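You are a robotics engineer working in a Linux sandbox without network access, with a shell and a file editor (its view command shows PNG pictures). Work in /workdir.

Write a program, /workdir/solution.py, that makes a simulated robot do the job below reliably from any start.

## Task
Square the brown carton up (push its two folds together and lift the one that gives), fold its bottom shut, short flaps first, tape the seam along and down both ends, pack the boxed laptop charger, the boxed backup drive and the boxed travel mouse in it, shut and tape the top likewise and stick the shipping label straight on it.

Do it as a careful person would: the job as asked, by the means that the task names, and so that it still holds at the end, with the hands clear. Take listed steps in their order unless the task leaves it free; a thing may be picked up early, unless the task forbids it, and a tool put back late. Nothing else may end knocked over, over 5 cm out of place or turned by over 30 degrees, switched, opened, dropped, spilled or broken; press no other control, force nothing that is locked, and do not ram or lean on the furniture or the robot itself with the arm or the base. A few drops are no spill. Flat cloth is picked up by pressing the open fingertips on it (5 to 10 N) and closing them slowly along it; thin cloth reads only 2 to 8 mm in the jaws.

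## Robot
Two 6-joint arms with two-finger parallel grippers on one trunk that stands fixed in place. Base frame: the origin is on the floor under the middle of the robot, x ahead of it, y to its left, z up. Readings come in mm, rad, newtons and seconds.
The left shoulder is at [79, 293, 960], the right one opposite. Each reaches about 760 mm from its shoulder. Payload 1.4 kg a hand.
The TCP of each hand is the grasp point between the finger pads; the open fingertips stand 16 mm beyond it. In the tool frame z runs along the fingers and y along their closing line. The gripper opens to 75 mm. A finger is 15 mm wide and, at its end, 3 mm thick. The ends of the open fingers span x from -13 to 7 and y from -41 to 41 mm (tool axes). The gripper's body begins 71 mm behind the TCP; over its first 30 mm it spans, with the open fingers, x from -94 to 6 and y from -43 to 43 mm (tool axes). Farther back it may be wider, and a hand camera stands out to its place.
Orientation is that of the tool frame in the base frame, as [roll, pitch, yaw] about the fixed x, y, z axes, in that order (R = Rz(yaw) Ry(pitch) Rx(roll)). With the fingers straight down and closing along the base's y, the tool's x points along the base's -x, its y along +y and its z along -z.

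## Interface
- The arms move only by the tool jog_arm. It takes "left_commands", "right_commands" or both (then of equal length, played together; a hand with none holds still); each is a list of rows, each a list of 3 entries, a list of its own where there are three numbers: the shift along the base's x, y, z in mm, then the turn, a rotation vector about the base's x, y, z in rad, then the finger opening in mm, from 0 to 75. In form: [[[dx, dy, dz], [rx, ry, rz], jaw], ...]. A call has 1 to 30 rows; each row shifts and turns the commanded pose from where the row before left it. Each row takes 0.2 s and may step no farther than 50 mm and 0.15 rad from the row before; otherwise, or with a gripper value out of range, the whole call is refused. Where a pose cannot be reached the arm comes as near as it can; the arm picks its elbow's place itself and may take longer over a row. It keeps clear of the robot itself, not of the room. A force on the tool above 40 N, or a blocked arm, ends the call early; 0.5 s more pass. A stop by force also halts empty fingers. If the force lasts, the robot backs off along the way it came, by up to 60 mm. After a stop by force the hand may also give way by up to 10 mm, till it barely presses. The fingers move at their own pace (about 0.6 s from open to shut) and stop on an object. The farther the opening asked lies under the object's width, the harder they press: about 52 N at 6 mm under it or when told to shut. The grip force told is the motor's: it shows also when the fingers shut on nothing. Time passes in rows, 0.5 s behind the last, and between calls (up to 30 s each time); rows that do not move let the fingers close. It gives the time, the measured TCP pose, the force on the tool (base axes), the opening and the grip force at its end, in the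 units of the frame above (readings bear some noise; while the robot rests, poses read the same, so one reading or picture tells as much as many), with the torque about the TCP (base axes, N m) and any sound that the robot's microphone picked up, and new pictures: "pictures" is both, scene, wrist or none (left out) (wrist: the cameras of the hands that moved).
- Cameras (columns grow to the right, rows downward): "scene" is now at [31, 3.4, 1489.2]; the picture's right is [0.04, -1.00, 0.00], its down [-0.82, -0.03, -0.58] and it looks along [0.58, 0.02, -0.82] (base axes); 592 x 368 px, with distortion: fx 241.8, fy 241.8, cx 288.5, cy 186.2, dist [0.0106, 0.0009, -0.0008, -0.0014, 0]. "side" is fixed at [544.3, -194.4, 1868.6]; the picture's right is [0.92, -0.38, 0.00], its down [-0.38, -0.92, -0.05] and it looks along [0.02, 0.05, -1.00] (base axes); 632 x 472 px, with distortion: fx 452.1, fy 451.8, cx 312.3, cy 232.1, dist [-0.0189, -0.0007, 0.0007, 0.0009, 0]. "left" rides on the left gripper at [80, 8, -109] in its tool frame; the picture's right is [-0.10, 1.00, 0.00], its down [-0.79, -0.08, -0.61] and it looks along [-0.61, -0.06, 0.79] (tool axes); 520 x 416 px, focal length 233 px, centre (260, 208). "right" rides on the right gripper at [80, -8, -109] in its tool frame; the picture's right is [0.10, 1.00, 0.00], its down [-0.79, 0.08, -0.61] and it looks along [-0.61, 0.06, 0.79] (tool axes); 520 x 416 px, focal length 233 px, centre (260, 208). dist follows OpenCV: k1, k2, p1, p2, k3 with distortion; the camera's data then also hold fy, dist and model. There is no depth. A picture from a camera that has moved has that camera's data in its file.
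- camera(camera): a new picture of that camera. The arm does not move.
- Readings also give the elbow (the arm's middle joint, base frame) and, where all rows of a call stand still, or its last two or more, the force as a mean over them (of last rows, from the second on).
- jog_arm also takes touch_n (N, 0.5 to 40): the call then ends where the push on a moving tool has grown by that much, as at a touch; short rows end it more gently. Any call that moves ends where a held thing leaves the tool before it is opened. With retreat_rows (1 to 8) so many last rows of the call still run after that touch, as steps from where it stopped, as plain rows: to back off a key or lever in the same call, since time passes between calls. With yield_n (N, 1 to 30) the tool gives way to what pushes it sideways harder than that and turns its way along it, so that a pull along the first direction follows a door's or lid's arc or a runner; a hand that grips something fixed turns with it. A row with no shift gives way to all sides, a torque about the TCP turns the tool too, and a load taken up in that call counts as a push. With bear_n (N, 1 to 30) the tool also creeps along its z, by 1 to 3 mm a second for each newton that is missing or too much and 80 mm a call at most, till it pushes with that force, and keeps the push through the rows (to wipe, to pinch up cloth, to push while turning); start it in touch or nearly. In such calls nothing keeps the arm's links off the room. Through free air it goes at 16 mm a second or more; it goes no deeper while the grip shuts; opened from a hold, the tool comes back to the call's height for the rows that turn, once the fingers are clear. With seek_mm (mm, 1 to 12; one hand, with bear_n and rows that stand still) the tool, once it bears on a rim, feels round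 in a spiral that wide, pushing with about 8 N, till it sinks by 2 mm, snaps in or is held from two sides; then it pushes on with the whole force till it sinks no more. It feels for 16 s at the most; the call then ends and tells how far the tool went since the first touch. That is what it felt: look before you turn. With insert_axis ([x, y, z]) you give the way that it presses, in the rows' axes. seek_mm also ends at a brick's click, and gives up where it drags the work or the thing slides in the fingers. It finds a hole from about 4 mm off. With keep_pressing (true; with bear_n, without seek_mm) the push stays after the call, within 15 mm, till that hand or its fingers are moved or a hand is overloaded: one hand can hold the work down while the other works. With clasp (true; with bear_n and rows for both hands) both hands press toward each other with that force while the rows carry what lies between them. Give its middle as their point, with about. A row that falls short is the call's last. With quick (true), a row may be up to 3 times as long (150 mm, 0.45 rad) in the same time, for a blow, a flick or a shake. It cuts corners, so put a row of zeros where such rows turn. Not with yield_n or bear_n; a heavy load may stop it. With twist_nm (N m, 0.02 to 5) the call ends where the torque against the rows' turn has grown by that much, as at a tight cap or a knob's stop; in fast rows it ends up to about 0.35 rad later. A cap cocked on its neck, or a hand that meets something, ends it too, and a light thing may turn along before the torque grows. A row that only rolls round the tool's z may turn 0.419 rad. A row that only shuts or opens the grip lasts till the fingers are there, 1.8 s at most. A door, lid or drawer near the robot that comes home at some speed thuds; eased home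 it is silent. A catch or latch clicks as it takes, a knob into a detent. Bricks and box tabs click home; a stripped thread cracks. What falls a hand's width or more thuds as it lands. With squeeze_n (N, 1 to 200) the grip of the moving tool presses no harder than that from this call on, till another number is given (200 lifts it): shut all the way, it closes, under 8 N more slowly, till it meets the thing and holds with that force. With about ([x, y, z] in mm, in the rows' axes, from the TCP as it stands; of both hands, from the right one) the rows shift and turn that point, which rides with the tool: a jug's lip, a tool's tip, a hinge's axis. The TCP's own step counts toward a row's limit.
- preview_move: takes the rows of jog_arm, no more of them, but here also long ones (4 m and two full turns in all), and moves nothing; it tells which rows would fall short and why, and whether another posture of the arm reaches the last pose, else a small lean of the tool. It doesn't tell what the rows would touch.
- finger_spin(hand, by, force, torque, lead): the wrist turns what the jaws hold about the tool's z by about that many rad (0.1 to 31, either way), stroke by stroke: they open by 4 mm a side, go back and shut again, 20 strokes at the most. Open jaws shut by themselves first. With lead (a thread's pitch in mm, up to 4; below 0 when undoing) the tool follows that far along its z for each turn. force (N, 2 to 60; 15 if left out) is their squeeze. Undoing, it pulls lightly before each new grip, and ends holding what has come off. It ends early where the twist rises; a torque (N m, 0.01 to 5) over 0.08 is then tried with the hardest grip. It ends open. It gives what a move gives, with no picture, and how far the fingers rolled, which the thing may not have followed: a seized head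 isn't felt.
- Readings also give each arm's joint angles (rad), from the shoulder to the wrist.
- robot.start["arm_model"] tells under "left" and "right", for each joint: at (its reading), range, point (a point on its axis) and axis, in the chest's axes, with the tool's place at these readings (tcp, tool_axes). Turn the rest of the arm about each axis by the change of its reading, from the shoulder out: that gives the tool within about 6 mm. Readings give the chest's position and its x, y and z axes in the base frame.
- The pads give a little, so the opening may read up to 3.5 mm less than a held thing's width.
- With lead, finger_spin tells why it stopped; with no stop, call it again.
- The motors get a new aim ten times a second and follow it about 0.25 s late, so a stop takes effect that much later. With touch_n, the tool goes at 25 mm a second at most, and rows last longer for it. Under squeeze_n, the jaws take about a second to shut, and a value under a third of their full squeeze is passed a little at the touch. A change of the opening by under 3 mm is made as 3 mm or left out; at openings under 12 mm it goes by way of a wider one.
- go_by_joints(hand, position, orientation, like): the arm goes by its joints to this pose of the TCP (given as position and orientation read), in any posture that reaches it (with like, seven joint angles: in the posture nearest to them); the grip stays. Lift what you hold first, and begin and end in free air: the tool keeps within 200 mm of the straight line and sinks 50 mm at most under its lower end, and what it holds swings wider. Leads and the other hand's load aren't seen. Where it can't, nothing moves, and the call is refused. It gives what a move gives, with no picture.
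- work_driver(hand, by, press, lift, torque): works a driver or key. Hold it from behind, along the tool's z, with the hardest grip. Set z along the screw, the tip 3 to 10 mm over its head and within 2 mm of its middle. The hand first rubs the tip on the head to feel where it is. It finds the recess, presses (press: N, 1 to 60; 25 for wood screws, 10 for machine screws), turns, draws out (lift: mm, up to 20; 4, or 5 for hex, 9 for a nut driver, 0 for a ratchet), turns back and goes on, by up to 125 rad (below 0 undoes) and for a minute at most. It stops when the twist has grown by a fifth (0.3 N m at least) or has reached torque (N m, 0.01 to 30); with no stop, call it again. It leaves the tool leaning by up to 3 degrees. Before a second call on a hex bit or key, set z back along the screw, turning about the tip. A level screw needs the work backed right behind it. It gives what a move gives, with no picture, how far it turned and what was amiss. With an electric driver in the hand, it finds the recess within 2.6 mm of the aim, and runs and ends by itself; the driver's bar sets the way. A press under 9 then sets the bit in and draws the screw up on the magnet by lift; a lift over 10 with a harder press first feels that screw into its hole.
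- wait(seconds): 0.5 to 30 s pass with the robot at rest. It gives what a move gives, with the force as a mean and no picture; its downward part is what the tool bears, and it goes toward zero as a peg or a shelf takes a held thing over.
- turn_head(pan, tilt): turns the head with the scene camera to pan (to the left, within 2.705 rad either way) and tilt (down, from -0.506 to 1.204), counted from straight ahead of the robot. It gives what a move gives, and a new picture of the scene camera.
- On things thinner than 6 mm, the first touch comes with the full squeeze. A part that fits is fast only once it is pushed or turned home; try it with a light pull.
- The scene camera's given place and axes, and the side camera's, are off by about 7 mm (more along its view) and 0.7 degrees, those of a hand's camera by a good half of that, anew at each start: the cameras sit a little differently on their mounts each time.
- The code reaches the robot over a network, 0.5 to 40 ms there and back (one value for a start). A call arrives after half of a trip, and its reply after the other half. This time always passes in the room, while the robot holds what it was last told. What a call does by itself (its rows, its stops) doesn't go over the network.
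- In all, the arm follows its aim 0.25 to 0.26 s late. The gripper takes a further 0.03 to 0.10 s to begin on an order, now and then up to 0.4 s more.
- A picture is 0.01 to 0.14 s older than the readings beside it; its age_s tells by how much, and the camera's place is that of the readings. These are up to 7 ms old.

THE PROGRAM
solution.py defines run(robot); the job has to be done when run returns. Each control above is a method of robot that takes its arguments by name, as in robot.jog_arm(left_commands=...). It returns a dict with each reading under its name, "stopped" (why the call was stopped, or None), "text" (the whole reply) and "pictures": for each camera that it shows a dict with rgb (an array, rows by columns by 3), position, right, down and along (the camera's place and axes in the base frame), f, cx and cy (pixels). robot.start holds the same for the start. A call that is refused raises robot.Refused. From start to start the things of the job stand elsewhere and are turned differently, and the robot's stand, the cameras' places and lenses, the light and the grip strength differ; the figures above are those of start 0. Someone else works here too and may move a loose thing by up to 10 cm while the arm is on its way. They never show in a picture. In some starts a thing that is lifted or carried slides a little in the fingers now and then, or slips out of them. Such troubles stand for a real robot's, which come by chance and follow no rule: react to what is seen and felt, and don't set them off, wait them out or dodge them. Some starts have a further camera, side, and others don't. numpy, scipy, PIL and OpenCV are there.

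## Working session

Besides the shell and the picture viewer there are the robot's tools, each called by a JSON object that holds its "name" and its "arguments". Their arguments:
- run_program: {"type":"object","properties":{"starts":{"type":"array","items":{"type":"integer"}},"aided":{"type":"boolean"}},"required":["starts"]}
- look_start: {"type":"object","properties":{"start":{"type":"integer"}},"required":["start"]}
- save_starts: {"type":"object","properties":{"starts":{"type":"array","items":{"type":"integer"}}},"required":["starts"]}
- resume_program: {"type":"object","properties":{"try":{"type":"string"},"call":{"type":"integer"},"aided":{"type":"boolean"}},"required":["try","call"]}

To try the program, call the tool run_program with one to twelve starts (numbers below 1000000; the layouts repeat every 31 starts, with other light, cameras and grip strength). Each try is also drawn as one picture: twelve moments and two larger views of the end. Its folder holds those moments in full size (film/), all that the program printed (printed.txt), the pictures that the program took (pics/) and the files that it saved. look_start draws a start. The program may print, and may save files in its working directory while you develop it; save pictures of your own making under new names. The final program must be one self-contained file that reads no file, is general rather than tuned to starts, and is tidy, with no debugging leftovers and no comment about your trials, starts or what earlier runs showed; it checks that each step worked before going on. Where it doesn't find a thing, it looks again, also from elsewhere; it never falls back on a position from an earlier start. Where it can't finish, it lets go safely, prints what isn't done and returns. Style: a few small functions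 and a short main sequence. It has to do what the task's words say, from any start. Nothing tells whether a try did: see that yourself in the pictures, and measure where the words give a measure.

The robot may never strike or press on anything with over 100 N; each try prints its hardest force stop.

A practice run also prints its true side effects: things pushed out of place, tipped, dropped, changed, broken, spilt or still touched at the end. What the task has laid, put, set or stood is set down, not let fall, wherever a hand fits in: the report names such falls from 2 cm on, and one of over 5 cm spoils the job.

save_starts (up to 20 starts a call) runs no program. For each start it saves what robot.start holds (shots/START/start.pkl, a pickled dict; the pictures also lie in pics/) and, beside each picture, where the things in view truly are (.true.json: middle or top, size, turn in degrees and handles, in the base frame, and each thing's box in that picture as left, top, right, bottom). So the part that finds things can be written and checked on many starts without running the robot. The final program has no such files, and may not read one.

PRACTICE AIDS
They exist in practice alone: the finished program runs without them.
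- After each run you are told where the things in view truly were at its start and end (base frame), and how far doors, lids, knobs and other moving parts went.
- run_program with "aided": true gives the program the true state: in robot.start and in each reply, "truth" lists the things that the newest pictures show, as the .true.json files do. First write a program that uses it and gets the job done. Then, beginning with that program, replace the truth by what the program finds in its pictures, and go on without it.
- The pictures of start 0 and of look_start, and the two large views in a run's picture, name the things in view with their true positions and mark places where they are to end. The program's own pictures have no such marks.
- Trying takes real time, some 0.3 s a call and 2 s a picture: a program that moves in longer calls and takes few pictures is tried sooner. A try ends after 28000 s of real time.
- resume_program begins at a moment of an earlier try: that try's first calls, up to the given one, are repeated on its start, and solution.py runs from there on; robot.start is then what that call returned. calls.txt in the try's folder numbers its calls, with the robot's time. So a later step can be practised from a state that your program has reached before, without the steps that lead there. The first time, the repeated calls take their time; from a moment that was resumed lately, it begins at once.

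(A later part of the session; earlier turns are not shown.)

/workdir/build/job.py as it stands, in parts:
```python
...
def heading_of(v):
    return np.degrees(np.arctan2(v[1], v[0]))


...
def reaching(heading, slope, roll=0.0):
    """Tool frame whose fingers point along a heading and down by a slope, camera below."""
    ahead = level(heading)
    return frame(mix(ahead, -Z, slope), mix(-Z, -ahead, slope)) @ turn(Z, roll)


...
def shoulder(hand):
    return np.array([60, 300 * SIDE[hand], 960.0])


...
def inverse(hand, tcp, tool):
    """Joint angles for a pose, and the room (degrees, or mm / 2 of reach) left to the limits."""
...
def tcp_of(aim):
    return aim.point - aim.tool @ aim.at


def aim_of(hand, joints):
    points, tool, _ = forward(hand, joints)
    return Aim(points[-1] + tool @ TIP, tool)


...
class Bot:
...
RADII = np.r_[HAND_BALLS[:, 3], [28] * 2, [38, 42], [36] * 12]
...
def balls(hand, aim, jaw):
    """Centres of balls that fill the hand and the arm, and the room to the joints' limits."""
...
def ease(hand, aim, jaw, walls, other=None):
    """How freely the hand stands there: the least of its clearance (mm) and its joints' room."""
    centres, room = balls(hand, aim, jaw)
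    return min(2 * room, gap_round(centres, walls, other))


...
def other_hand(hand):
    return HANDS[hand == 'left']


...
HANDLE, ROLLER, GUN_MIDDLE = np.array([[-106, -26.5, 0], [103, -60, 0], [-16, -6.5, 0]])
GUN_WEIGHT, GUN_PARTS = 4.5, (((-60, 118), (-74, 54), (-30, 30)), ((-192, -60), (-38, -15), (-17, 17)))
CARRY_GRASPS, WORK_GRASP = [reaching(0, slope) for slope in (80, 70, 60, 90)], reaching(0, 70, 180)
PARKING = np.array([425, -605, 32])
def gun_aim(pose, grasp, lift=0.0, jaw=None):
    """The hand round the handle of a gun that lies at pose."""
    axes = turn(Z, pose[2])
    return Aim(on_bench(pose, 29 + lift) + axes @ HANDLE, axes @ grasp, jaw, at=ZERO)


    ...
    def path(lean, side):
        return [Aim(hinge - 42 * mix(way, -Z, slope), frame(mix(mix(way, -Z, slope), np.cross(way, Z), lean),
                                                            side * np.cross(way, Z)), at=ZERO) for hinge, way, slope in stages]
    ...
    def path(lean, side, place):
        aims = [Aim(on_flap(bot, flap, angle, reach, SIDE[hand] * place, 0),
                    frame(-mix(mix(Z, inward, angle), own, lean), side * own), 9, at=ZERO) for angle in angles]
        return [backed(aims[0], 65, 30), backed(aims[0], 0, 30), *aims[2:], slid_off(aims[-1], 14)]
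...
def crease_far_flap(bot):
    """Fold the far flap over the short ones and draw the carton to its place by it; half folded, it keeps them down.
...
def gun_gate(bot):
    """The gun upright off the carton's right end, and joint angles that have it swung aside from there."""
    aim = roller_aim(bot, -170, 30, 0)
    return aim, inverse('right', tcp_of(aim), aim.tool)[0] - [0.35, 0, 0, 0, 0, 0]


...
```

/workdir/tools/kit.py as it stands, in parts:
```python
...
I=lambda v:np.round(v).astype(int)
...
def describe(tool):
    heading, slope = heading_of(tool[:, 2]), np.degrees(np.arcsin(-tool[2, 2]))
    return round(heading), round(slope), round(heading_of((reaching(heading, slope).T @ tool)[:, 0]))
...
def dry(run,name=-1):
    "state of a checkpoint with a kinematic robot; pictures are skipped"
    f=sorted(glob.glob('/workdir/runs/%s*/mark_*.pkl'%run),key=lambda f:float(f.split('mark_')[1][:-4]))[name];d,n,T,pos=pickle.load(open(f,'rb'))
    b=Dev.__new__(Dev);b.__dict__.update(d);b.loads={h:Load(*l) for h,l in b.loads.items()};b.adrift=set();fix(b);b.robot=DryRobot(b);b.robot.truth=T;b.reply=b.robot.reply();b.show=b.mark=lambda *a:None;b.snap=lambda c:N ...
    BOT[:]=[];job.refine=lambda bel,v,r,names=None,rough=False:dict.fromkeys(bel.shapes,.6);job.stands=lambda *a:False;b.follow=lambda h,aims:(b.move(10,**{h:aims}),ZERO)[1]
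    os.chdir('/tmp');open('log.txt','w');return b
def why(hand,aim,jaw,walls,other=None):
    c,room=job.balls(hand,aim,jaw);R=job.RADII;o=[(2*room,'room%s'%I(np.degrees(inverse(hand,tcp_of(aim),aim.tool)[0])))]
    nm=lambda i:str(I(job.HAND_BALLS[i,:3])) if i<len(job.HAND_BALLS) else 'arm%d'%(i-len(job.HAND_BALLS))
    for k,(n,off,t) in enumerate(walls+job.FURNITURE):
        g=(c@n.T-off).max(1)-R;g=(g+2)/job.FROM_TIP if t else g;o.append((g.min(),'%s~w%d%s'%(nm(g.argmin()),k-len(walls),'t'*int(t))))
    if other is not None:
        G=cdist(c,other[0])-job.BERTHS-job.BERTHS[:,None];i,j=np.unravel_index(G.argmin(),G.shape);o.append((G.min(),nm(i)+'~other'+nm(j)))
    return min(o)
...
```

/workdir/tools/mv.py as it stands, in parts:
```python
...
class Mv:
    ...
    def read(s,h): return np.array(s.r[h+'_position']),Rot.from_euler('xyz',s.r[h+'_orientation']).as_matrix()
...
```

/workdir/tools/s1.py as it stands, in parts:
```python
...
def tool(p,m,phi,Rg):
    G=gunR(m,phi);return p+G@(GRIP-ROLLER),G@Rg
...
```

```bash
cd /workdir && for s in 136_start51 136_start52 136_start54 136_start46 136_start35 131_start0; do echo $s; grep -E "> (held|creased|covered)" runs/$s/log.txt | sed -E 's/ +/ /g' | cut -c1-170; done; tools/seg 136_start51 "> covered" "> held" 170
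```

```text
136_start51
 > covered [ 406 -211 861] yaw -50.0 tilt 90 bbf=-8.8 lbf=88.2 lw=87.4 rbf=92.4 
 > held [ 424 -228 869] yaw -50.0 tilt 86 bbf=67.9 fbf=-15.3 ftf=-4.6 lbf=87.3 lw=87.6 rbf=89.1 
 > creased [ 410 -216 861] yaw -47.0 tilt 90 bbf=35.8 fbf=-2.7 lbf=83.3 lw=88.4 rbf=87.5 
 > held [ 409 -218 862] yaw -48.0 tilt 90 bbf=30.2 fbf=74.2 lbf=88.9 lw=89.2 rbf=88.5 
 > creased [ 407 -216 861] yaw -48.0 tilt 90 bbf=30.2 fbf=40.6 lbf=86.6 lw=89.4 rbf=85.4 
136_start52
 > covered [ 409 -209 861] yaw -50.0 tilt 90 bbf=-7.9 ftf=-1.8 lbf=91.7 lw=87.5 rbf=92.0 
 > held [ 424 -225 867] yaw -50.0 tilt 87 bbf=68.3 fbf=-14.5 ftf=-3.7 lbf=87.3 lw=87.4 rbf=89.1 
 > creased [ 416 -217 861] yaw -46.0 tilt 90 bbf=36.2 lbf=84.0 lw=88.8 rbf=86.9 
 > held [ 418 -218 862] yaw -47.0 tilt 90 bbf=31.7 fbf=74.4 lbf=88.9 lw=89.3 rbf=88.5 
 > creased [ 415 -218 861] yaw -47.0 tilt 90 bbf=31.7 fbf=41.1 lbf=86.6 lw=89.4 rbf=85.5 
 > covered [ 525 -118 787] yaw -50.0 tilt 90 btf=-2.5 fbf=90.0 ftf=-7.1 lbf=89.7 ltf=86.3 lw=89.9 rbf=89.7 rtf=88.0 
 > held [ 541 -124 787] yaw -50.0 tilt 90 btf=-2.5 ftf=74.9 ltf=88.7 lw=90.0 rbf=89.7 rtf=88.7 
 > creased [ 532 -108 787] yaw -47.0 tilt 90 btf=-2.5 ftf=39.2 ltf=85.8 lw=89.9 rbf=89.7 rtf=85.8 
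 > held [ 533 -108 787] yaw -46.0 tilt 90 btf=74.2 ftf=38.4 ltf=88.7 lw=89.9 rbf=89.7 rtf=88.7 
 > creased [ 532 -108 787] yaw -47.0 tilt 90 btf=38.9 ftf=38.4 ltf=85.8 lw=89.9 rbf=89.7 rtf=85.8 
136_start54
 > covered [ 406 -207 861] yaw -50.0 tilt 90 bbf=-7.2 ftf=-2.0 lbf=94.7 lw=87.4 rbf=95.3 
 > held [ 425 -212 861] yaw -48.0 tilt 90 bbf=75.0 btf=3.3 lbf=88.1 lw=87.4 rbf=89.3 
 > creased [ 417 -207 861] yaw -45.0 tilt 90 bbf=40.7 lbf=83.5 lw=87.7 rbf=88.4 
 > held [ 421 -209 862] yaw -45.0 tilt 90 bbf=33.9 fbf=74.0 lbf=89.0 lw=88.8 rbf=88.3 
 > creased [ 417 -209 861] yaw -46.0 tilt 90 bbf=33.9 fbf=41.0 lbf=86.4 lw=89.6 rbf=85.6 
 > covered [ 525 -110 787] yaw -48.0 tilt 90 btf=-2.7 ftf=-5.2 lbf=89.7 ltf=89.8 lw=89.9 rbf=89.7 rtf=89.4 
 > held [ 541 -118 787] yaw -49.0 tilt 90 btf=-2.7 fbf=90.0 ftf=74.5 ltf=88.7 lw=89.9 rbf=89.7 rtf=88.7 
 > creased [ 530 -105 787] yaw -47.0 tilt 90 btf=-2.7 fbf=90.0 ftf=39.2 ltf=85.8 lw=89.9 rbf=89.7 rtf=85.8 
 > held [ 532 -106 787] yaw -47.0 tilt 90 btf=74.1 ftf=38.4 ltf=88.7 lw=89.9 rbf=89.7 rtf=88.7 
 > creased [ 531 -107 787] yaw -47.0 tilt 90 btf=39.1 ftf=38.4 ltf=85.8 lw=89.9 rbf=89.7 rtf=85.8 
136_start46
 > covered [ 410 -208 861] yaw -51.0 tilt 90 bbf=-7.2 btf=2.6 ftf=-3.0 lbf=92.9 lw=87.4 rbf=92.4 
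 > held [ 423 -230 868] yaw -50.0 tilt 87 bbf=68.3 fbf=-14.3 ftf=-3.3 lbf=87.4 lw=87.7 rbf=89.1 
 > creased [ 414 -219 861] yaw -47.0 tilt 90 bbf=36.4 lbf=83.5 lw=88.5 rbf=87.4 
 > held [ 416 -220 862] yaw -47.0 tilt 90 bbf=30.4 fbf=74.3 lbf=88.9 lw=89.0 rbf=88.4 
 > creased [ 413 -220 861] yaw -48.0 tilt 90 bbf=30.5 fbf=41.1 lbf=86.6 lw=89.4 rbf=85.5 
 > covered [ 522 -118 787] yaw -50.0 tilt 90 btf=-3.0 ftf=-5.4 lbf=89.7 ltf=91.7 lw=89.9 rbf=89.7 rtf=91.2 
 > held [ 538 -128 787] yaw -50.0 tilt 90 btf=-3.0 ftf=75.6 ltf=88.8 lw=89.9 rtf=88.8 
 > creased [ 528 -114 787] yaw -48.0 tilt 90 btf=-3.0 ftf=40.1 ltf=85.9 lw=89.9 rbf=89.7 rtf=85.9 
 > held [ 529 -115 787] yaw -48.0 tilt 90 bbf=90.0 btf=73.9 ftf=39.4 ltf=88.7 lw=89.9 rbf=89.7 rtf=88.7 
 > creased [ 529 -115 787] yaw -48.0 tilt 90 btf=39.6 ftf=39.4 ltf=85.9 lw=89.9 rbf=89.7 rtf=85.9 
136_start35
 > covered [ 408 -211 861] yaw -50.0 tilt 90 bbf=-6.5 ftf=-1.7 lbf=93.1 lw=87.6 rbf=93.4 
 > held [ 425 -221 861] yaw -48.0 tilt 90 bbf=75.5 btf=2.9 lbf=88.1 lw=87.4 rbf=89.3 
 > creased [ 417 -217 861] yaw -47.0 tilt 90 bbf=40.8 lbf=83.5 lw=87.7 rbf=88.4 
 > held [ 419 -219 862] yaw -47.0 tilt 90 bbf=34.1 fbf=74.0 lbf=89.0 lw=88.8 rbf=88.4 
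 > creased [ 415 -220 861] yaw -47.0 tilt 90 bbf=34.1 fbf=40.9 lbf=86.4 lw=89.6 rbf=85.6 
 > covered [ 518 -127 787] yaw -53.0 tilt 90 btf=-2.0 ftf=-6.7 lbf=89.7 ltf=88.4 lw=89.9 rbf=89.7 rtf=88.0 
 > held [ 536 -131 787] yaw -50.0 tilt 90 btf=-1.9 fbf=90.0 ftf=76.1 ltf=88.8 lw=89.9 rbf=89.7 rtf=88.8 
 > creased [ 529 -112 787] yaw -47.0 tilt 90 bbf=90.0 btf=-1.9 fbf=90.0 ftf=39.9 ltf=85.9 lw=89.9 rbf=89.7 rtf=85.9 
 > held [ 532 -113 787] yaw -47.0 tilt 90 btf=74.8 ftf=39.2 ltf=88.7 lw=89.9 rbf=89.7 rtf=88.7 
 > creased [ 532 -113 787] yaw -47.0 tilt 90 bbf=90.0 btf=40.1 fbf=90.0 ftf=39.2 ltf=85.9 lw=89.9 rbf=89.7 rtf=86.0 
131_start0
 > covered [ 406 -218 861] yaw -51.0 tilt 90 bbf=-5.5 lbf=93.4 lw=87.4 rbf=93.6 
 > held [ 419 -231 868] yaw -50.0 tilt 86 bbf=68.1 fbf=-16.1 ftf=-4.2 lbf=87.3 lw=87.4 rbf=89.1 
 > creased [ 409 -219 861] yaw -47.0 tilt 90 bbf=36.5 fbf=-5.2 lbf=82.8 lw=87.9 rbf=88.1 
 > held [ 413 -219 863] yaw -47.0 tilt 90 bbf=30.4 btf=1.6 fbf=74.0 ftf=2.0 lbf=88.9 lw=88.9 rbf=88.4 
 > creased [ 407 -220 861] yaw -48.0 tilt 90 bbf=30.4 fbf=40.9 ftf=1.6 lbf=86.6 lw=89.4 rbf=85.4 
 > covered [ 524 -118 787] yaw -50.0 tilt 90 btf=-2.8 fbf=90.0 ftf=-7.4 lbf=89.7 ltf=91.4 lw=90.0 rbf=89.7 rtf=91.5 
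 > held [ 538 -126 787] yaw -50.0 tilt 90 bbf=90.0 btf=-2.8 ftf=75.4 ltf=88.7 lw=90.0 rbf=89.7 rtf=88.8 
 > creased [ 527 -114 787] yaw -48.0 tilt 90 bbf=90.0 btf=-2.8 fbf=90.0 ftf=40.0 lbf=89.7 ltf=85.8 lw=90.0 rbf=89.7 rtf=86.0 
 > held [ 532 -114 787] yaw -48.0 tilt 90 bbf=90.0 btf=74.2 fbf=90.0 ftf=39.3 ltf=88.7 lw=90.0 rbf=89.7 rtf=88.7 
 > creased [ 531 -114 787] yaw -48.0 tilt 90 bbf=90.0 btf=40.2 fbf=90.0 ftf=39.3 ltf=86.0 lw=90.0 rbf=89.7 rtf=85.9 
 > covered [406 -211 861] yaw -50 tilt 90 bbf=-8.8 lbf=88.2 lw=87.4 rbf=92.4 
 > done 3 [406 -211 861] yaw -50 tilt 90 bbf=-8.8 lbf=88.2 lw=87.4 rbf=92.4 
MARK 3 fold the short bottom flaps call 239 t 413.8
 # ease left 1 (-53, 20, -10)
go:922 418 l [439 -6 981] e [0 -2 -5] [0 1 1] F [1 0 0] g30 
 # fit glance carton 0.56 [465.1 -171.2 129.5 -2.9 80.2 92.2 -1.7 -8.8] ERR along -0.6 across -4.4 yaw -0.4
pinch_fla:1497 422 l [476 -51 963] e [-4 2 -1] [1 0 0] F [0 1 0] g30 
pinch_fla:1498 423 l [477 -51 963] e [-3 3 -2] [1 0 0] F [-2 2 1] g3 
pinch_fla:1500 424 l [477 -50 963] e [-3 4 -1] [1 0 0] F [-1 1 4] g3 
crease_fa:1665 427 l [442 -83 952] e [-2 1 1] [0 1 1] F [-2 1 6] g3 
withdraw:1514 428 r [485 -214 914] e [4 -5 -3] [-1 -1 1] F [0 -1 -1] g75 
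withdraw:1515 430 r [445 -195 981] e [2 -2 -3] [0 0 0] F [0 0 0] g75 
go:922 433 r [440 -295 1331] e [0 5 -7] [-1 1 1] F [0 0 -1] g75 
crease_fa:1669 435 l [437 -105 936] e [-3 -9 15] [-7 0 -1] F [-4 2 11] g3 
set_creas:1651 444 l [438 -105 935] e [-3 -8 14] [-7 0 -1] F [-3 1 9] g3 
 > held [424 -228 869] yaw -50 tilt 86 bbf=67.9 fbf=-15.3 ftf=-4.6 lbf=87.3 lw=87.6 rbf=89.1 
```

```bash
cd /workdir && python3 - <<'EOF'
import glob,re,os
for d in sorted(glob.glob('runs/13*_start*')):
    try: L=open(d+'/log.txt').read().split('\n')
    except: continue
    for i,l in enumerate(L):
        if re.match('MARK (3|8) ',l):
            e=[x for x in L[i:i+6] if 'ease left' in x][:1];h=[x for x in L[i:i+30] if '> held' in x][:1];s=[x for x in L[i:i+30] if x.startswith('set_creas')][:1];f=[x for x in L[i:i+6] if 'fit glance' in x][:1]
            if e and h: print(os.path.basename(d),l[5],e[0][14:],re.sub(' +',' ',s[0]).split('] e')[1][:24],re.findall(r'tilt \d+|[bf][bt]f=[\d.-]+',h[0]),re.sub(' +',' ',f[0]).split('[')[1][:60] if f else '')
EOF
```

```text
131_start0 3  1 (-52, 20, -6)  [-3 -9 13] [-7 0 -1] F  ['tilt 86', 'bbf=68.1', 'fbf=-16.1', 'ftf=-4.2']  466.4 -173.8 129.4 -3.1 78.6 92.2 -1.4 -6. ] ERR along -0.6
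131_start0 8  1 (-53, 20, -8)  [-4 -5 0] [-1 1 -1] F [ ['tilt 90', 'bbf=90.0', 'btf=-2.8', 'ftf=75.4']  461.8 -168.7 130.3 0.3 86. 89.8 -3.1 -6.9] ERR along 1.2 ac
131_start100 3  0 (-52, 20, -8)  [-3 -9 15] [-7 0 -2] F  ['tilt 87', 'bbf=68.1', 'fbf=-14.9', 'ftf=-5.6']  468.8 -186.7 130.3 -2.5 78.7 92.3 -1. -7.4] ERR along -2.3 
131_start17 3  1 (-52, 20, -7)  [-2 -4 -2] [ 0 0 -1] F  ['tilt 90', 'bbf=75.4', 'btf=4.5']  459.8 -177.2 130.2 -2. 88.6 92.1 -0.5 -6.8] ERR along -0.9 
131_start17 8  -1 (-52, 20, -6)  [-5 -5 1] [-1 1 -2] F [ ['tilt 90', 'bbf=90.0', 'btf=-2.9', 'ftf=75.2']  463.4 -169.8 130.1 0.2 77. 90.3 -2.9 -5.7] ERR along -0.3 a
131_start25 3  1 (-54, 20, -8)  [-2 -1 0] [-2 1 -1] F [ ['tilt 90', 'bbf=74.1']  462.9 -185.4 128.7 -3. 78.4 92. -1.4 -7.4] ERR along 0.3 ac
131_start25 8  0 (-51, 20, -4)  [-5 -3 -1] [-1 1 -2] F  ['tilt 90', 'bbf=90.0', 'fbf=90.0', 'ftf=75.3']  464.6 -168.2 130.4 -0.2 77.8 92.1 -1.8 -4.2] ERR along -0.2
131_start3 3  2 (-52, 10, -8)  [-2 -5 3] [-1 0 -1] F [ ['tilt 90', 'bbf=75.5', 'btf=2.5']  471.3 -174.9 127.8 -2.5 86.7 92.2 -1.2 -7.9] ERR along -1.9
131_start3 8  1 (-52, 20, -3)  [-4 1 -1] [ 0 1 -1] F [ ['tilt 90', 'bbf=90.0', 'btf=-2.4', 'fbf=90.0', 'ftf=75.6']  461.6 -167.7 129.3 -0.4 81.9 86.9 -3. -3.3] ERR along -2.3 
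136_start35 3  1 (-51, 10, -8)  [-2 -4 1] [-1 0 -1] F [ ['tilt 90', 'bbf=75.5', 'btf=2.9']  463.1 -164.6 129.4 -2.3 87.5 92.1 -0.7 -7.5] ERR along -0.8
136_start35 8  3 (-54, 10, -6)  [-9 -8 -3] [-1 0 -2] F  ['tilt 90', 'btf=-1.9', 'fbf=90.0', 'ftf=76.1']  450.7 -173.9 126.6 0.5 87.4 90.7 -1.8 -6.2] 
136_start46 3  1 (-54, 20, -9)  [-2 -7 14] [-7 0 -1] F  ['tilt 87', 'bbf=68.3', 'fbf=-14.3', 'ftf=-3.3']  468.9 -166.1 128.9 -2.7 88.4 92.1 -1.2 -7.8] ERR along -1.7
136_start46 8  0 (-52, 20, -6)  [-6 -7 0] [ 0 0 -1] F [ ['tilt 90', 'btf=-3.0', 'ftf=75.6']  460.1 -169.9 130.2 -0. 84.2 90.3 -4.5 -4.7] ERR along -1.2 
136_start47 3  2 (-52, 10, -8)  [-4 -5 2] [-1 0 -1] F [ ['tilt 90', 'bbf=75.0', 'btf=3.2']  466.1 -168.6 128.6 -2. 86.9 92.2 -2. -6.4] ERR along -3.4 a
136_start47 8  -1 (-50, 10, -5)  [-8 -9 3] [-1 1 -2] F [ ['tilt 90', 'bbf=90.0', 'btf=-2.6', 'ftf=74.5']  458.9 -168.6 130.6 0.4 85.9 93.6 -4.4 -5.1] ERR along -3.3 
136_start49 3  3 (-51, 10, -8)  [-3 -3 1] [-1 0 -1] F [ ['tilt 90', 'bbf=75.2', 'btf=2.3']  460.4 -161.1 130.5 -0.7 88.6 92.1 -1.4 -6.9] ERR along -0.9
136_start49 8  0 (-52, 10, -6)  [-7 -9 0] [-1 0 -3] F [ ['tilt 90', 'btf=-2.9', 'fbf=90.0', 'ftf=75.2']  455.7 -176.1 129. 0. 89.1 91.3 -3.7 -6.4] ERR along 1.5 acr
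136_start51 3  1 (-53, 20, -10)  [-3 -8 14] [-7 0 -1] F  ['tilt 86', 'bbf=67.9', 'fbf=-15.3', 'ftf=-4.6']  465.1 -171.2 129.5 -2.9 80.2 92.2 -1.7 -8.8] ERR along -0.6
136_start52 3  1 (-53, 20, -9)  [-3 -8 12] [-6 0 -1] F  ['tilt 87', 'bbf=68.3', 'fbf=-14.5', 'ftf=-3.7']  462.3 -168.4 129.6 -3. 87.8 92.1 -1.2 -7.4] ERR along 1.7 a
136_start52 8  -1 (-53, 20, -7)  [-6 -9 2] [-1 1 -2] F [ ['tilt 90', 'btf=-2.5', 'ftf=74.9']  457.8 -174.2 129.8 0.2 78.9 87. -3.5 -6.5] ERR along 2.1 ac
136_start53 3  1 (-53, 20, -10)  [-3 -8 13] [-7 0 -1] F  ['tilt 87', 'bbf=68.1', 'fbf=-14.7', 'ftf=-3.8']  463.4 -171.5 130.3 -2.1 89.5 92.3 -1.7 -8.8] ERR along 1.1 
136_start54 3  2 (-52, 10, -8)  [-2 -3 3] [-1 0 -1] F [ ['tilt 90', 'bbf=75.0', 'btf=3.3']  463.7 -167.9 128.8 -2.7 87.4 92.3 -2.4 -6.5] ERR along 3.0 
136_start54 8  1 (-51, 20, -6)  [-4 -4 2] [-1 1 -2] F [ ['tilt 90', 'btf=-2.7', 'fbf=90.0', 'ftf=74.5']  462.8 -169.1 130.7 0.1 77.8 89.2 -3.3 -5. ] ERR along 4.8 a
```

```bash
cd /workdir && cat > /tmp/c.py <<'EOF'
import sys; sys.path.insert(0,'/workdir/tools')
from kit import *
b=dry(sys.argv[1],int(sys.argv[2]))
def choose(bot,hand,plans,scenes,beside=(None,),enough=25,needed=0):
    mate=other_hand(hand);out=[]
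    for n,p in enumerate(plans):
        jaw=bot.jaws[hand];r=[]
        for k,(a,w,o) in enumerate(zip(p,cycle(scenes),cycle(beside))):
            jaw=jaw if a.jaw is None else a.jaw;r.append((*why(hand,a,jaw,w,o and job.balls(mate,o,bot.jaws[mate])),k))
        out.append((min(r)[0],n,describe(p[0].tool),['%d:%.0f %s'%(k,e,s) for e,s,k in r if e<9]))
    for o in sorted(out,reverse=True)[:8]: print('%.1f'%o[0],'place',(85,75,65,55)[o[1]//18],o[2],o[3])
    print(len(scenes[0]));raise SystemExit
job.choose=choose
crease_far_flap(b)
EOF
python3 /tmp/c.py 136_start51 3 | cut -c1-260; python3 /tmp/c.py 136_start54 3 | cut -c1-260
```

```text
1.3 place 85 (-53, 20, -10) ['3:7 [-21  -4   3]~other[-62  18 -41]', '4:6 [-21   2   3]~other[-62  18 -41]', '6:1 [  3 -13 -27]~w-7t', '7:7 [-76 -20 -56]~w-2']
-0.1 place 85 (-51, 10, -10) ['3:9 [-21  -4   3]~other[-62  18 -41]', '4:8 [-21   2   3]~other[-62  18 -41]', '6:-0 [  3  -9 -12]~w-6t']
-5.6 place 75 (-53, 20, -10) ['2:3 [-35  -9 -12]~other[-76  20 -56]', '3:-1 [-35  -3 -12]~other[-76  20 -56]', '4:-1 [-21   2   3]~other[-62  18 -41]', '5:4 [-90 -20 -71]~w-2', '6:-6 [  3 -13 -27]~w-6t', '7:4 [-90 -20 -71]~w-2']
-6.1 place 85 (-55, 30, -11) ['2:6 [-35  -9 -12]~other[-76  20 -56]', '3:3 [-35  -3 -12]~other[-76  20 -56]', '4:3 [-35   9 -12]~other[-76  20 -56]', '5:-4 [-90 -20 -71]~w-2', '6:-6 [-76 -20 -56]~w-2', '7:-4 [-90  -5 -71]~w-2', '8:7 [-84 -58 -88]~w-2']
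-6.3 place 85 (-57, 39, -12) ['2:-1 [-49 -13 -27]~other[-90  20 -71]', '3:-2 [-35  -3 -12]~other[-76  20 -56]', '4:-2 [-35   9 -12]~other[-76  20 -56]', '5:-6 [-64 -33 -81]~w-2', '6:-6 [-76 -20 -56]~w-2', '7:-6 [-64 -33 -81]~w-2', '8:0 [-84 -58 -88]~w-2']
-7.9 place 75 (-51, 10, -10) ['2:8 [-35  -9 -12]~other[-76  20 -56]', '3:1 [-21  -4   3]~other[-62  18 -41]', '4:-0 [-21   2   3]~other[-62  18 -41]', '6:-8 [  3 -13 -27]~w-6t']
-8.9 place 75 (-55, 30, -11) ['2:-1 [-35  -9 -12]~other[-76  20 -56]', '3:-6 [-35  -3 -12]~other[-76  20 -56]', '4:-6 [-35   9 -12]~other[-76  20 -56]', '5:-4 [-84 -33 -81]~w-2', '6:-9 [-84  33 -81]~w-2', '7:-4 [-90  -5 -71]~w-2', '8:-3 [-84 -58 -88]~w-2']
-10.9 place 85 (-61, 49, -14) ['2:-10 [-49 -13 -27]~other[-90  20 -71]', '3:-10 [-49  -3 -27]~other[-71  20 -71]', '4:-11 [-49 -13 -27]~other[-37  20 -56]', '5:-11 [-64 -33 -81]~w-2', '6:-10 [-64   0 -81]~w-2', '7:-11 [-64 -33 -81]~w-2', '8:-11 [-60 -58 -88]~w
16
1.7 place 85 (-52, 10, -8) ['6:2 [  3  -9 -12]~w-6t']
1.3 place 85 (-53, 20, -8) ['3:8 [-21  -4   3]~other[-62  18 -41]', '4:8 [-21   2   3]~other[-62  18 -41]', '6:1 [  3 -13 -27]~w-7t', '7:7 [-76 -20 -56]~w-2']
-4.9 place 75 (-53, 20, -8) ['2:5 [-35  -9 -12]~other[-76  20 -56]', '3:1 [-21  -4   3]~other[-62  18 -41]', '4:-0 [-21   2   3]~other[-62  18 -41]', '5:4 [-90 -20 -71]~w-2', '6:-5 [  3 -13 -27]~w-6t', '7:4 [-90  -5 -71]~w-2']
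-6.2 place 85 (-55, 30, -9) ['2:8 [-35  -9 -12]~other[-76  20 -56]', '3:6 [-35  -3 -12]~other[-76  20 -56]', '4:6 [-35   9 -12]~other[-76  20 -56]', '5:-3 [-90 -20 -71]~w-2', '6:-6 [-76 -20 -56]~w-2', '7:-4 [-90  -5 -71]~w-2', '8:7 [-84 -58 -88]~w-2']
-6.2 place 85 (-57, 40, -10) ['2:1 [-49  -3 -27]~other[-90  20 -71]', '3:0 [-35  -3 -12]~other[-76  20 -56]', '4:0 [-35   9 -12]~other[-76  20 -56]', '5:-6 [-64 -33 -81]~w-2', '6:-6 [-76 -20 -56]~w-2', '7:-6 [-64 -33 -81]~w-2', '8:0 [-84 -58 -88]~w-2']
-7.3 place 75 (-52, 10, -8) ['3:2 [-21  -4   3]~other[-62  18 -41]', '4:1 [-21   2   3]~other[-62  18 -41]', '6:-7 [  3 -13 -27]~w-6t']
-7.3 place 65 (-52, 10, -8) ['2:2 [-35  -9 -12]~other[-76  20 -56]', '3:-3 [-21  -4   3]~other[-62  18 -41]', '4:-5 [-21   2   3]~other[-62  18 -41]', '6:-7 [  3 -13 -27]~w-6t']
-7.8 place 65 (-53, 20, -8) ['2:-3 [-35  -9 -12]~other[-76  20 -56]', '3:-7 [-35  -3 -12]~other[-76  20 -56]', '4:-7 [-35   9 -12]~other[-76  20 -56]', '5:-6 [-90 -20 -71]~w-2', '6:-8 [  3 -13 -27]~w-6t', '7:-5 [-90 -20 -71]~w-2', '8:4 [-84 -33 -81]~w-2']
16
```

```bash
cd /workdir && python3 - <<'EOF'
import glob,re,os
for d in sorted(glob.glob('runs/1[23]*_start*')):
    try: L=open(d+'/log.txt').read().split('\n')
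    except: continue
    for i,l in enumerate(L):
        if '# pressed' in l:
            F=[x for x in L[i-9:i] if x.startswith('follow') and ' l [' in x]
            print(os.path.basename(d),[(int(x.split('e [')[1].split(']')[0].split()[2]),int(x.split('F [')[1].split(']')[0].split()[2])) for x in F])
EOF
```

```text
121_start100 [(4, 3), (-1, 6), (3, 7), (0, 10), (4, 19)]
121_start102 [(3, 4), (1, 6), (2, 9), (-2, 11), (4, 22)]
121_start102 [(8, 4), (6, 5), (5, 9), (1, 10), (4, 21)]
121_start14 [(2, 3), (-2, 5), (5, 9), (0, 11), (4, 17)]
121_start25 [(4, 3), (0, 3), (3, 6), (2, 10), (3, 18)]
121_start3 [(2, 4), (0, 3), (3, 9), (-1, 11), (1, 21)]
121_start5 [(2, 3), (3, 4), (2, 9), (-1, 11), (1, 22)]
121_start5 [(7, 3), (6, 5), (4, 8), (-1, 11), (3, 20)]
131_start0 [(2, 3), (2, 6), (2, 8), (2, 8), (4, 18)]
131_start0 [(7, 4), (4, 5), (3, 9), (3, 11), (3, 18)]
131_start100 [(4, 5), (5, 7), (3, 6), (4, 10), (4, 16)]
131_start17 [(1, 4), (1, 7), (1, 8), (0, 9), (3, 18)]
131_start17 [(8, 4), (10, 5), (4, 5), (3, 10), (4, 19)]
131_start25 [(5, 4), (1, 5), (2, 8), (2, 11), (3, 21)]
131_start25 [(3, 3), (3, 6), (3, 9), (1, 10), (3, 20)]
131_start3 [(1, 4), (1, 3), (2, 8), (2, 10), (4, 18)]
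131_start3 [(1, 3), (2, 4), (1, 11), (-4, 10), (2, 20)]
136_start35 [(0, 4), (0, 6), (3, 10), (1, 11), (2, 17)]
136_start35 [(2, 4), (-1, 5), (0, 10), (-4, 11), (1, 22)]
136_start46 [(9, 3), (9, 6), (5, 10), (-2, 10), (6, 15)]
136_start46 [(4, 3), (5, 4), (4, 9), (1, 10), (4, 20)]
136_start47 [(2, 3), (-1, 5), (0, 8), (-1, 10), (3, 20)]
136_start47 [(4, 4), (4, 4), (3, 10), (3, 11), (2, 16)]
136_start49 [(0, 4), (0, 4), (1, 9), (0, 10), (5, 20)]
136_start49 [(6, 4), (3, 5), (5, 9), (1, 10), (3, 16)]
136_start51 [(5, 3), (0, 4), (-7, 3), (-14, 4), (-14, 4), (-10, 19)]
136_start52 [(2, 4), (2, 2), (3, 6), (-1, 10), (4, 18)]
136_start52 [(10, 4), (9, 5), (6, 7), (5, 9), (4, 16)]
136_start53 [(8, 3), (7, 6), (4, 8), (1, 10), (6, 13)]
136_start54 [(3, 3), (1, 5), (4, 8), (4, 10), (5, 17)]
136_start54 [(9, 2), (9, 5), (5, 8), (2, 11), (3, 20)]
```

```bash
cd /workdir && cat runs/136_start35/printed.txt | tail -5; tools/seg 136_start35 "MARK 9" "FAILED" 190 | head -70; echo; tools/seg 136_start52 "MARK 9" FAILED 190 | head -40
```

```text
MARK 9 fold the long top flaps call 742 t 1211.0
go:922 1217 r [358 -685 859] e [1 -3 5] [-1 0 1] F [0 0 0] g60 
 # confirm gun 0.71 [430.8 -602.2 32.9] [435. -605. 30.]
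 # fit confirm gun 0.69 [430.8 -602.5 32.4] 
take_gun:1143 1220 r [355 -683 815] e [0 -1 6] [0 0 1] F [-1 0 0] g60 
take_gun:1144 1222 r [356 -684 775] e [0 -2 6] [0 0 1] F [0 0 1] g60 
take_gun:1145 1224 r [356 -683 772] e [0 -1 3] [0 0 0] F [-1 1 0] g22 
take_gun:1150 1226 r [357 -683 813] e [2 -1 -1] [0 0 0] F [1 -1 -6] g22 
bring_gun:1820 1227 r [358 -682 887] e [2 0 -2] [0 0 0] F [0 0 -5] g22 
 TROUBLE stopped in row 27 (right hand): the held thing left the tool; the commanded pose is now the measured [] [array([554, -547, 1033])]
 # RETRY gun stopped in row 27 (right hand): the held thing left the tool; the commanded pose is now the measured one
succeeds:31 1235 r [554 -547 1034] e [0 0 1] [0 0 0] F [-1 1 0] g15 
succeeds:31 1236 r [509 -562 1071] e [2 -2 -3] [0 0 -1] F [0 0 -1] g15 
go:922 1240 r [439 -297 1335] e [-1 3 -2] [0 1 0] F [0 0 1] g15 
 # ease right 25 (-5, 55, 0)
go:922 1246 r [369 -551 960] e [0 -2 1] [0 0 -1] F [-2 1 -1] g75 
go:922 1251 r [440 -300 1333] e [0 0 -5] [-1 1 0] F [0 -1 1] g75 
 # find gun [570. -440. 114.] 0.53
 # fit seek gun 0.84 [572.8 -441.4 113.3] 
 # ease right -72 (113, 90, 0)
 # RETRY gun the right hand finds no room
go:922 1253 r [439 -300 1333] e [0 0 -5] [-1 1 0] F [0 0 0] g75 
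 # ease right 25 (10, 55, 0)
go:922 1258 r [436 -468 963] e [2 -4 4] [0 -1 -1] F [0 0 0] g75 
go:922 1263 r [441 -300 1334] e [1 0 -3] [-1 1 1] F [0 0 0] g75 
 # find gun [570. -440. 114.] 0.55
 # fit seek gun 0.84 [572.8 -441.5 113.4] 
 # ease right -72 (113, 90, 0)
 # RETRY gun the right hand finds no room
go:922 1265 r [440 -300 1334] e [1 -1 -3] [-1 1 0] F [-1 0 -2] g75 
 # ease right 25 (10, 55, 0)
go:922 1270 r [436 -466 963] e [2 -2 4] [-1 -1 -1] F [1 0 0] g75 
go:922 1275 r [440 -299 1332] e [1 1 -6] [-1 1 0] F [0 0 0] g75 
 # find gun [570. -440. 114.] 0.55
 # fit seek gun 0.86 [572.6 -441.5 113.4] 
 # ease right -71 (113, 90, 0)
FAILED Trouble('the right hand finds no room') [('steps', 139), ('tape_seam', 1862), ('persist', 1122), ('bring_gun', 1819), ('fetch_gun', 1182), ('park_gun', 1178)]

MARK 9 fold the long top flaps call 745 t 1241.5
go:922 1248 r [349 -689 854] e [-2 -2 0] [-1 0 1] F [-1 0 0] g60 
 # confirm gun 0.72 [425.2 -606.5 33.1] [425. -610. 30.]
 # fit confirm gun 0.81 [425. -606.8 32.5] 
take_gun:1143 1251 r [348 -685 812] e [-2 1 3] [0 0 1] F [0 -1 0] g60 
take_gun:1144 1253 r [349 -686 770] e [-1 0 1] [0 0 1] F [0 1 1] g60 
take_gun:1145 1255 r [348 -688 769] e [-2 -1 0] [0 0 0] F [-1 3 0] g22 
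take_gun:1150 1256 r [349 -686 808] e [-1 0 -6] [0 0 0] F [1 -2 -5] g22 
bring_gun:1820 1258 r [350 -687 883] e [0 -1 -6] [0 0 0] F [0 0 -5] g22 
 ~ heard: thud
 TROUBLE stopped in row 3 (right hand): the held thing left the tool; the commanded pose is now the measured [] [array([588, -501, 1083])]
 # RETRY gun stopped in row 3 (right hand): the held thing left the tool; the commanded pose is now the measured one
go:922 1270 r [440 -299 1341] e [0 1 4] [0 -1 0] F [0 0 2] g0 
 # ease right 25 (4, 55, 0)
go:922 1276 r [448 -514 962] e [0 -3 4] [-1 -1 -1] F [0 0 1] g75 
go:922 1281 r [439 -302 1335] e [-1 -2 -3] [0 1 0] F [-1 -1 -1] g75 
 # find gun [605. -560. 102.] 0.54
 # fit seek gun 0.89 [608.6 -561.1 102.8] 
 # ease right -145 (103, 90, 0)
 # RETRY gun the right hand finds no room
go:922 1282 r [439 -301 1335] e [-1 -1 -3] [0 1 0] F [-1 0 0] g75 
 # ease right 25 (0, 55, 0)
go:922 1288 r [468 -562 962] e [1 -2 4] [0 -1 -1] F [0 0 1] g75 
go:922 1293 r [439 -300 1334] e [-1 0 -4] [-1 1 0] F [0 1 -1] g75 
 # find gun [605. -560. 102.] 0.53
 # fit seek gun 0.86 [608.5 -561. 102.8] 
 # ease right -145 (103, 90, 0)
 # RETRY gun the right hand finds no room
go:922 1295 r [438 -299 1334] e [-1 0 -4] [-1 1 0] F [0 0 0] g75 
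 # ease right 25 (0, 55, 0)
go:922 1300 r [469 -562 963] e [1 -2 5] [-1 -1 -1] F [0 0 0] g75 
go:922 1306 r [439 -298 1334] e [0 2 -4] [-1 1 0] F [0 -1 0] g75 
 # find gun [605. -560. 102.] 0.54
 # fit seek gun 0.87 [608.5 -561.1 102.8] 
 # ease right -145 (103, 90, 0)
FAILED Trouble('the right hand finds no room') [('steps', 139), ('tape_seam', 1862), ('persist', 1122), ('bring_gun', 1819), ('fetch_gun', 1182), ('park_gun', 1178)]
```

```bash
cd /workdir && cat > /tmp/d.py <<'EOF'
import sys; sys.path.insert(0,'/workdir/tools')
from kit import *
def pts(aim):
    axes = aim.tool @ WORK_GRASP.T
    bulk=np.vstack([list(product(*part)) for part in GUN_PARTS])
    return tcp_of(aim)+(bulk-HANDLE)@axes.T
for run,k in(('136_start35',9),('136_start35',4)):
    b=dry(run,k)
    a=gun_aim(b.belief['gun'],WORK_GRASP,120);q0=inverse('right',tcp_of(a),a.tool)[0];q1=gun_gate(b)[1]
    print(I(np.degrees(q0)),I(np.degrees(q1)))
    for s in np.linspace(0,1,11):
        aim=aim_of('right',q0+s*(q1-q0));P=pts(aim);ax=aim.tool@WORK_GRASP.T
        print('%.1f'%s,I(tcp_of(aim)),'low',I(P[P[:,2].argmin()]),'u',ax[:,0].round(2),'jaw axis',aim.tool[:,1].round(2),'self',round(float((cdist(P,balls('right',aim,22)[0][-16:])-RADII[-16:]).min())))
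EOF
python3 /tmp/d.py; grep -c "held thing left" runs/1[1-3]*/log.txt | grep -v ":0" | head -40; grep -h "TROUBLE.*held thing left" runs/*/log.txt | wc -l;  grep "TROUBLE.*held thing left" runs/1*/log.txt -B1 | cut -c1-200 | sed -E 's/ +/ /g; s/stopped in row//; s/the held thing left the tool; the commanded pose is now the measured//'
```

```text
[-64  55  51  77  70  83] [-37  18  85  18  41 -25]
0.0 [ 356 -682  889] low [ 421 -697  859] u [ 0.8  0.5 -0. ] jaw axis [ 0.5 -0.8  0. ] self 87
0.1 [ 381 -669  907] low [ 360 -584  864] u [0.7 0.7 0. ] jaw axis [ 0.7 -0.7  0.2] self 87
0.2 [ 403 -654  925] low [ 464 -431  862] u [ 0.5  0.8 -0. ] jaw axis [ 0.8 -0.5  0.3] self 87
0.3 [ 422 -639  942] low [ 443 -418  849] u [ 0.3  0.9 -0.1] jaw axis [ 0.8 -0.2  0.5] self 87
0.4 [ 441 -622  958] low [ 427 -419  831] u [ 0.1  1.  -0.2] jaw axis [0.8 0.  0.6] self 87
0.5 [ 457 -606  975] low [ 421 -434  812] u [-0.   0.9 -0.4] jaw axis [0.7 0.3 0.7] self 87
0.6 [ 473 -589  992] low [ 427 -459  796] u [-0.1  0.8 -0.6] jaw axis [0.5 0.6 0.7] self 87
0.7 [ 489 -571 1010] low [ 447 -492  788] u [-0.2  0.6 -0.7] jaw axis [0.3 0.8 0.6] self 87
0.8 [ 503 -553 1030] low [ 481 -526  793] u [-0.2  0.4 -0.9] jaw axis [0.1 0.9 0.4] self 87
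0.9 [ 517 -533 1052] low [ 527 -558  813] u [-0.1  0.2 -1. ] jaw axis [-0.1  1.   0.2] self 87
1.0 [ 529 -512 1075] low [ 544 -457  851] u [ 0.  0. -1.] jaw axis [-0.3  1.  -0. ] self 87
[-65  55  51  77  70  83] [-35  33  46  45  38 -28]
0.0 [ 351 -685  889] low [ 415 -701  859] u [0.8 0.5 0. ] jaw axis [ 0.5 -0.8 -0. ] self 87
0.1 [ 380 -674  913] low [ 360 -588  870] u [0.7 0.7 0. ] jaw axis [ 0.7 -0.7  0.2] self 87
0.2 [ 406 -660  937] low [ 466 -435  876] u [ 0.5  0.9 -0. ] jaw axis [ 0.8 -0.5  0.3] self 87
0.3 [ 431 -644  960] low [ 448 -422  870] u [ 0.3  0.9 -0.1] jaw axis [ 0.8 -0.2  0.5] self 87
0.4 [ 453 -628  984] low [ 434 -424  858] u [ 0.1  1.  -0.2] jaw axis [0.8 0.1 0.6] self 87
0.5 [ 474 -610 1007] low [ 431 -438  846] u [-0.1  0.9 -0.4] jaw axis [0.7 0.3 0.7] self 87
0.6 [ 495 -592 1032] low [ 442 -463  836] u [-0.2  0.8 -0.6] jaw axis [0.5 0.6 0.7] self 87
0.7 [ 514 -573 1057] low [ 468 -494  836] u [-0.2  0.6 -0.7] jaw axis [0.3 0.8 0.6] self 87
0.8 [ 533 -552 1085] low [ 509 -525  848] u [-0.2  0.4 -0.9] jaw axis [0.  0.9 0.4] self 87
0.9 [ 550 -529 1115] low [ 563 -552  877] u [-0.1  0.2 -1. ] jaw axis [-0.2  0.9  0.2] self 87
1.0 [ 565 -504 1148] low [ 575 -449  924] u [-0.  0. -1.] jaw axis [-0.4  0.9  0. ] self 87
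runs/110_start10/log.txt:4
runs/110_start11/log.txt:2
runs/110_start19/log.txt:2
runs/110_start30/log.txt:6
runs/110_start6/log.txt:3
runs/110_start9/log.txt:2
runs/111_start17/log.txt:2
runs/112_start1/log.txt:2
runs/112_start17/log.txt:2
runs/121_start14/log.txt:3
runs/121_start5/log.txt:6
runs/131_start0/log.txt:6
runs/136_start35/log.txt:6
runs/136_start51/log.txt:4
runs/136_start52/log.txt:3
14
runs/108_start13/log.txt- ?  6 (right hand):  one
runs/108_start13/log.txt: TROUBLE  6 (right hand):  [] [array([ 409, -617, 810])]
--
runs/108_start17/log.txt- ?  2 (right hand):  one
runs/108_start17/log.txt: TROUBLE  2 (right hand):  [] [array([454, -38, 737])]
--
runs/108_start9/log.txt- ?  4 (right hand):  one
runs/108_start9/log.txt: TROUBLE  4 (right hand):  [] [array([467, -16, 800])]
--
runs/110_start30/log.txt- ?  7 (left hand):  one
runs/110_start30/log.txt: TROUBLE  7 (left hand):  o [] [array([481, 166, 822])]
--
runs/110_start30/log.txt- ?  7 (right hand):  one
runs/110_start30/log.txt: TROUBLE  7 (right hand):  [] [array([361, 61, 825])]
--
runs/110_start6/log.txt- ?  7 (right hand):  one
runs/110_start6/log.txt: TROUBLE  7 (right hand):  [] [array([401, 77, 840])]
--
runs/121_start14/log.txt- ?  4 (left hand):  one
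runs/121_start14/log.txt: TROUBLE  4 (left hand):  o [] [array([414, 58, 801])]
--
runs/121_start5/log.txt- ?  6 (right hand):  one
runs/121_start5/log.txt: TROUBLE  6 (right hand):  [] [array([348, 81, 819])]
--
runs/121_start5/log.txt- ?  11 (right hand):  one
runs/121_start5/log.txt: TROUBLE  11 (right hand):  [] [array([ 464, -525, 815])]
--
runs/131_start0/log.txt- ?  8 (left hand):  one
runs/131_start0/log.txt: TROUBLE  8 (left hand):  o [] [array([418, 102, 838])]
--
runs/131_start0/log.txt- ?  4 (right hand):  one
runs/131_start0/log.txt: TROUBLE  4 (right hand):  [] [array([ 361, -682, 879])]
--
runs/136_start35/log.txt- ?  4 (right hand):  one
runs/136_start35/log.txt: TROUBLE  4 (right hand):  [] [array([ 361, -678, 803])]
--
runs/136_start35/log.txt- ?  27 (right hand):  one
runs/136_start35/log.txt: TROUBLE  27 (right hand):  [] [array([ 554, -547, 1033])]
--
runs/136_start52/log.txt- ?  3 (right hand):  one
runs/136_start52/log.txt: TROUBLE  3 (right hand):  [] [array([ 588, -501, 1083])]
```

```bash
cd /workdir && cat > /tmp/e.py <<'EOF'
import sys; sys.path.insert(0,'/workdir/tools')
from kit import *
G=[reaching(0, slope) for slope in (80, 70, 60, 90, 50, 40)]
def e(pose,g): return min(ease('right',gun_aim(np.array(pose,float),g,l),60,[]) for l in(0,85))
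P=[e(PARKING,g) for g in G];print(I(P))
print('yaw       ',' '.join('%4d'%y for y in range(-180,180,20)))
for x in (400,500,600,680):
  for y in (-400,-520,-640,-740):
    print(x,y,'%3d'%heading_of(np.array([x,y,0])-shoulder('right')),' '.join('%4d'%max(-99,max(min(p,e((x,y,w),g)) for p,g in zip(P,G))) for w in range(-180,180,20)))
EOF
python3 /tmp/e.py
```

```text
[35 37 36 31 32 23]
yaw        -180 -160 -140 -120 -100  -80  -60  -40  -20    0   20   40   60   80  100  120  140  160
400 -400 -16  -99  -68  -31    6   35   37   37   31   15   13   37   37   37   25   -9  -43  -76  -99
400 -520 -32  -72  -35    2   34   37   37   37   31   15   37   37   37   31   -1  -36  -70  -99  -99
400 -640 -45  -48   -9   30   37   37   37   37   37   37   37   37   12   -6  -21  -56  -92  -99  -84
400 -740 -52  -56  -34  -11   31   37   37   37   37   37   31  -35  -67  -84  -96  -99  -99  -99  -76
500 -400 -12  -99  -71  -34    4   35   37   37   37   37   37   37   37   37   31    0  -35  -70  -99
500 -520 -26  -81  -44   -6   31   37   37   37   37   37   37   37   36    0  -18  -31  -59  -94  -99
500 -640 -37  -71  -50  -27   -6   37   37   37   37   37   37   24  -50  -72  -88  -98  -99  -99  -96
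500 -740 -45  -99  -99  -83  -53   26   35   37   37   35   23  -58  -99  -99  -99  -99  -99  -99  -99
600 -400 -10  -99  -73  -51  -29   -7   31   37   37   37   37   37   35  -21  -59  -76  -89  -94  -99
600 -520 -22  -99  -93  -71  -48  -25   35   37   37   37   37   35  -10  -83  -99  -99  -99  -99  -99
600 -640 -32  -99  -99  -99  -91  -34   31   35   35   35   31   -9  -99  -99  -99  -99  -99  -99  -99
600 -740 -39  -99  -99  -99  -99  -51   23   31   31   25   -4  -95  -99  -99  -99  -99  -99  -99  -99
680 -400  -9  -99  -99  -99  -99  -84  -41   31   35   37   35   31   14  -84  -99  -99  -99  -99  -99
680 -520 -19  -99  -99  -99  -99  -99  -15   31   35   35   31   23  -62  -99  -99  -99  -99  -99  -99
680 -640 -28  -99  -99  -99  -99  -99  -17   23   31   31   23  -55  -99  -99  -99  -99  -99  -99  -99
680 -740 -35  -99  -99  -99  -99  -99  -40   15   23    8  -49  -99  -99  -99  -99  -99  -99  -99  -99
```

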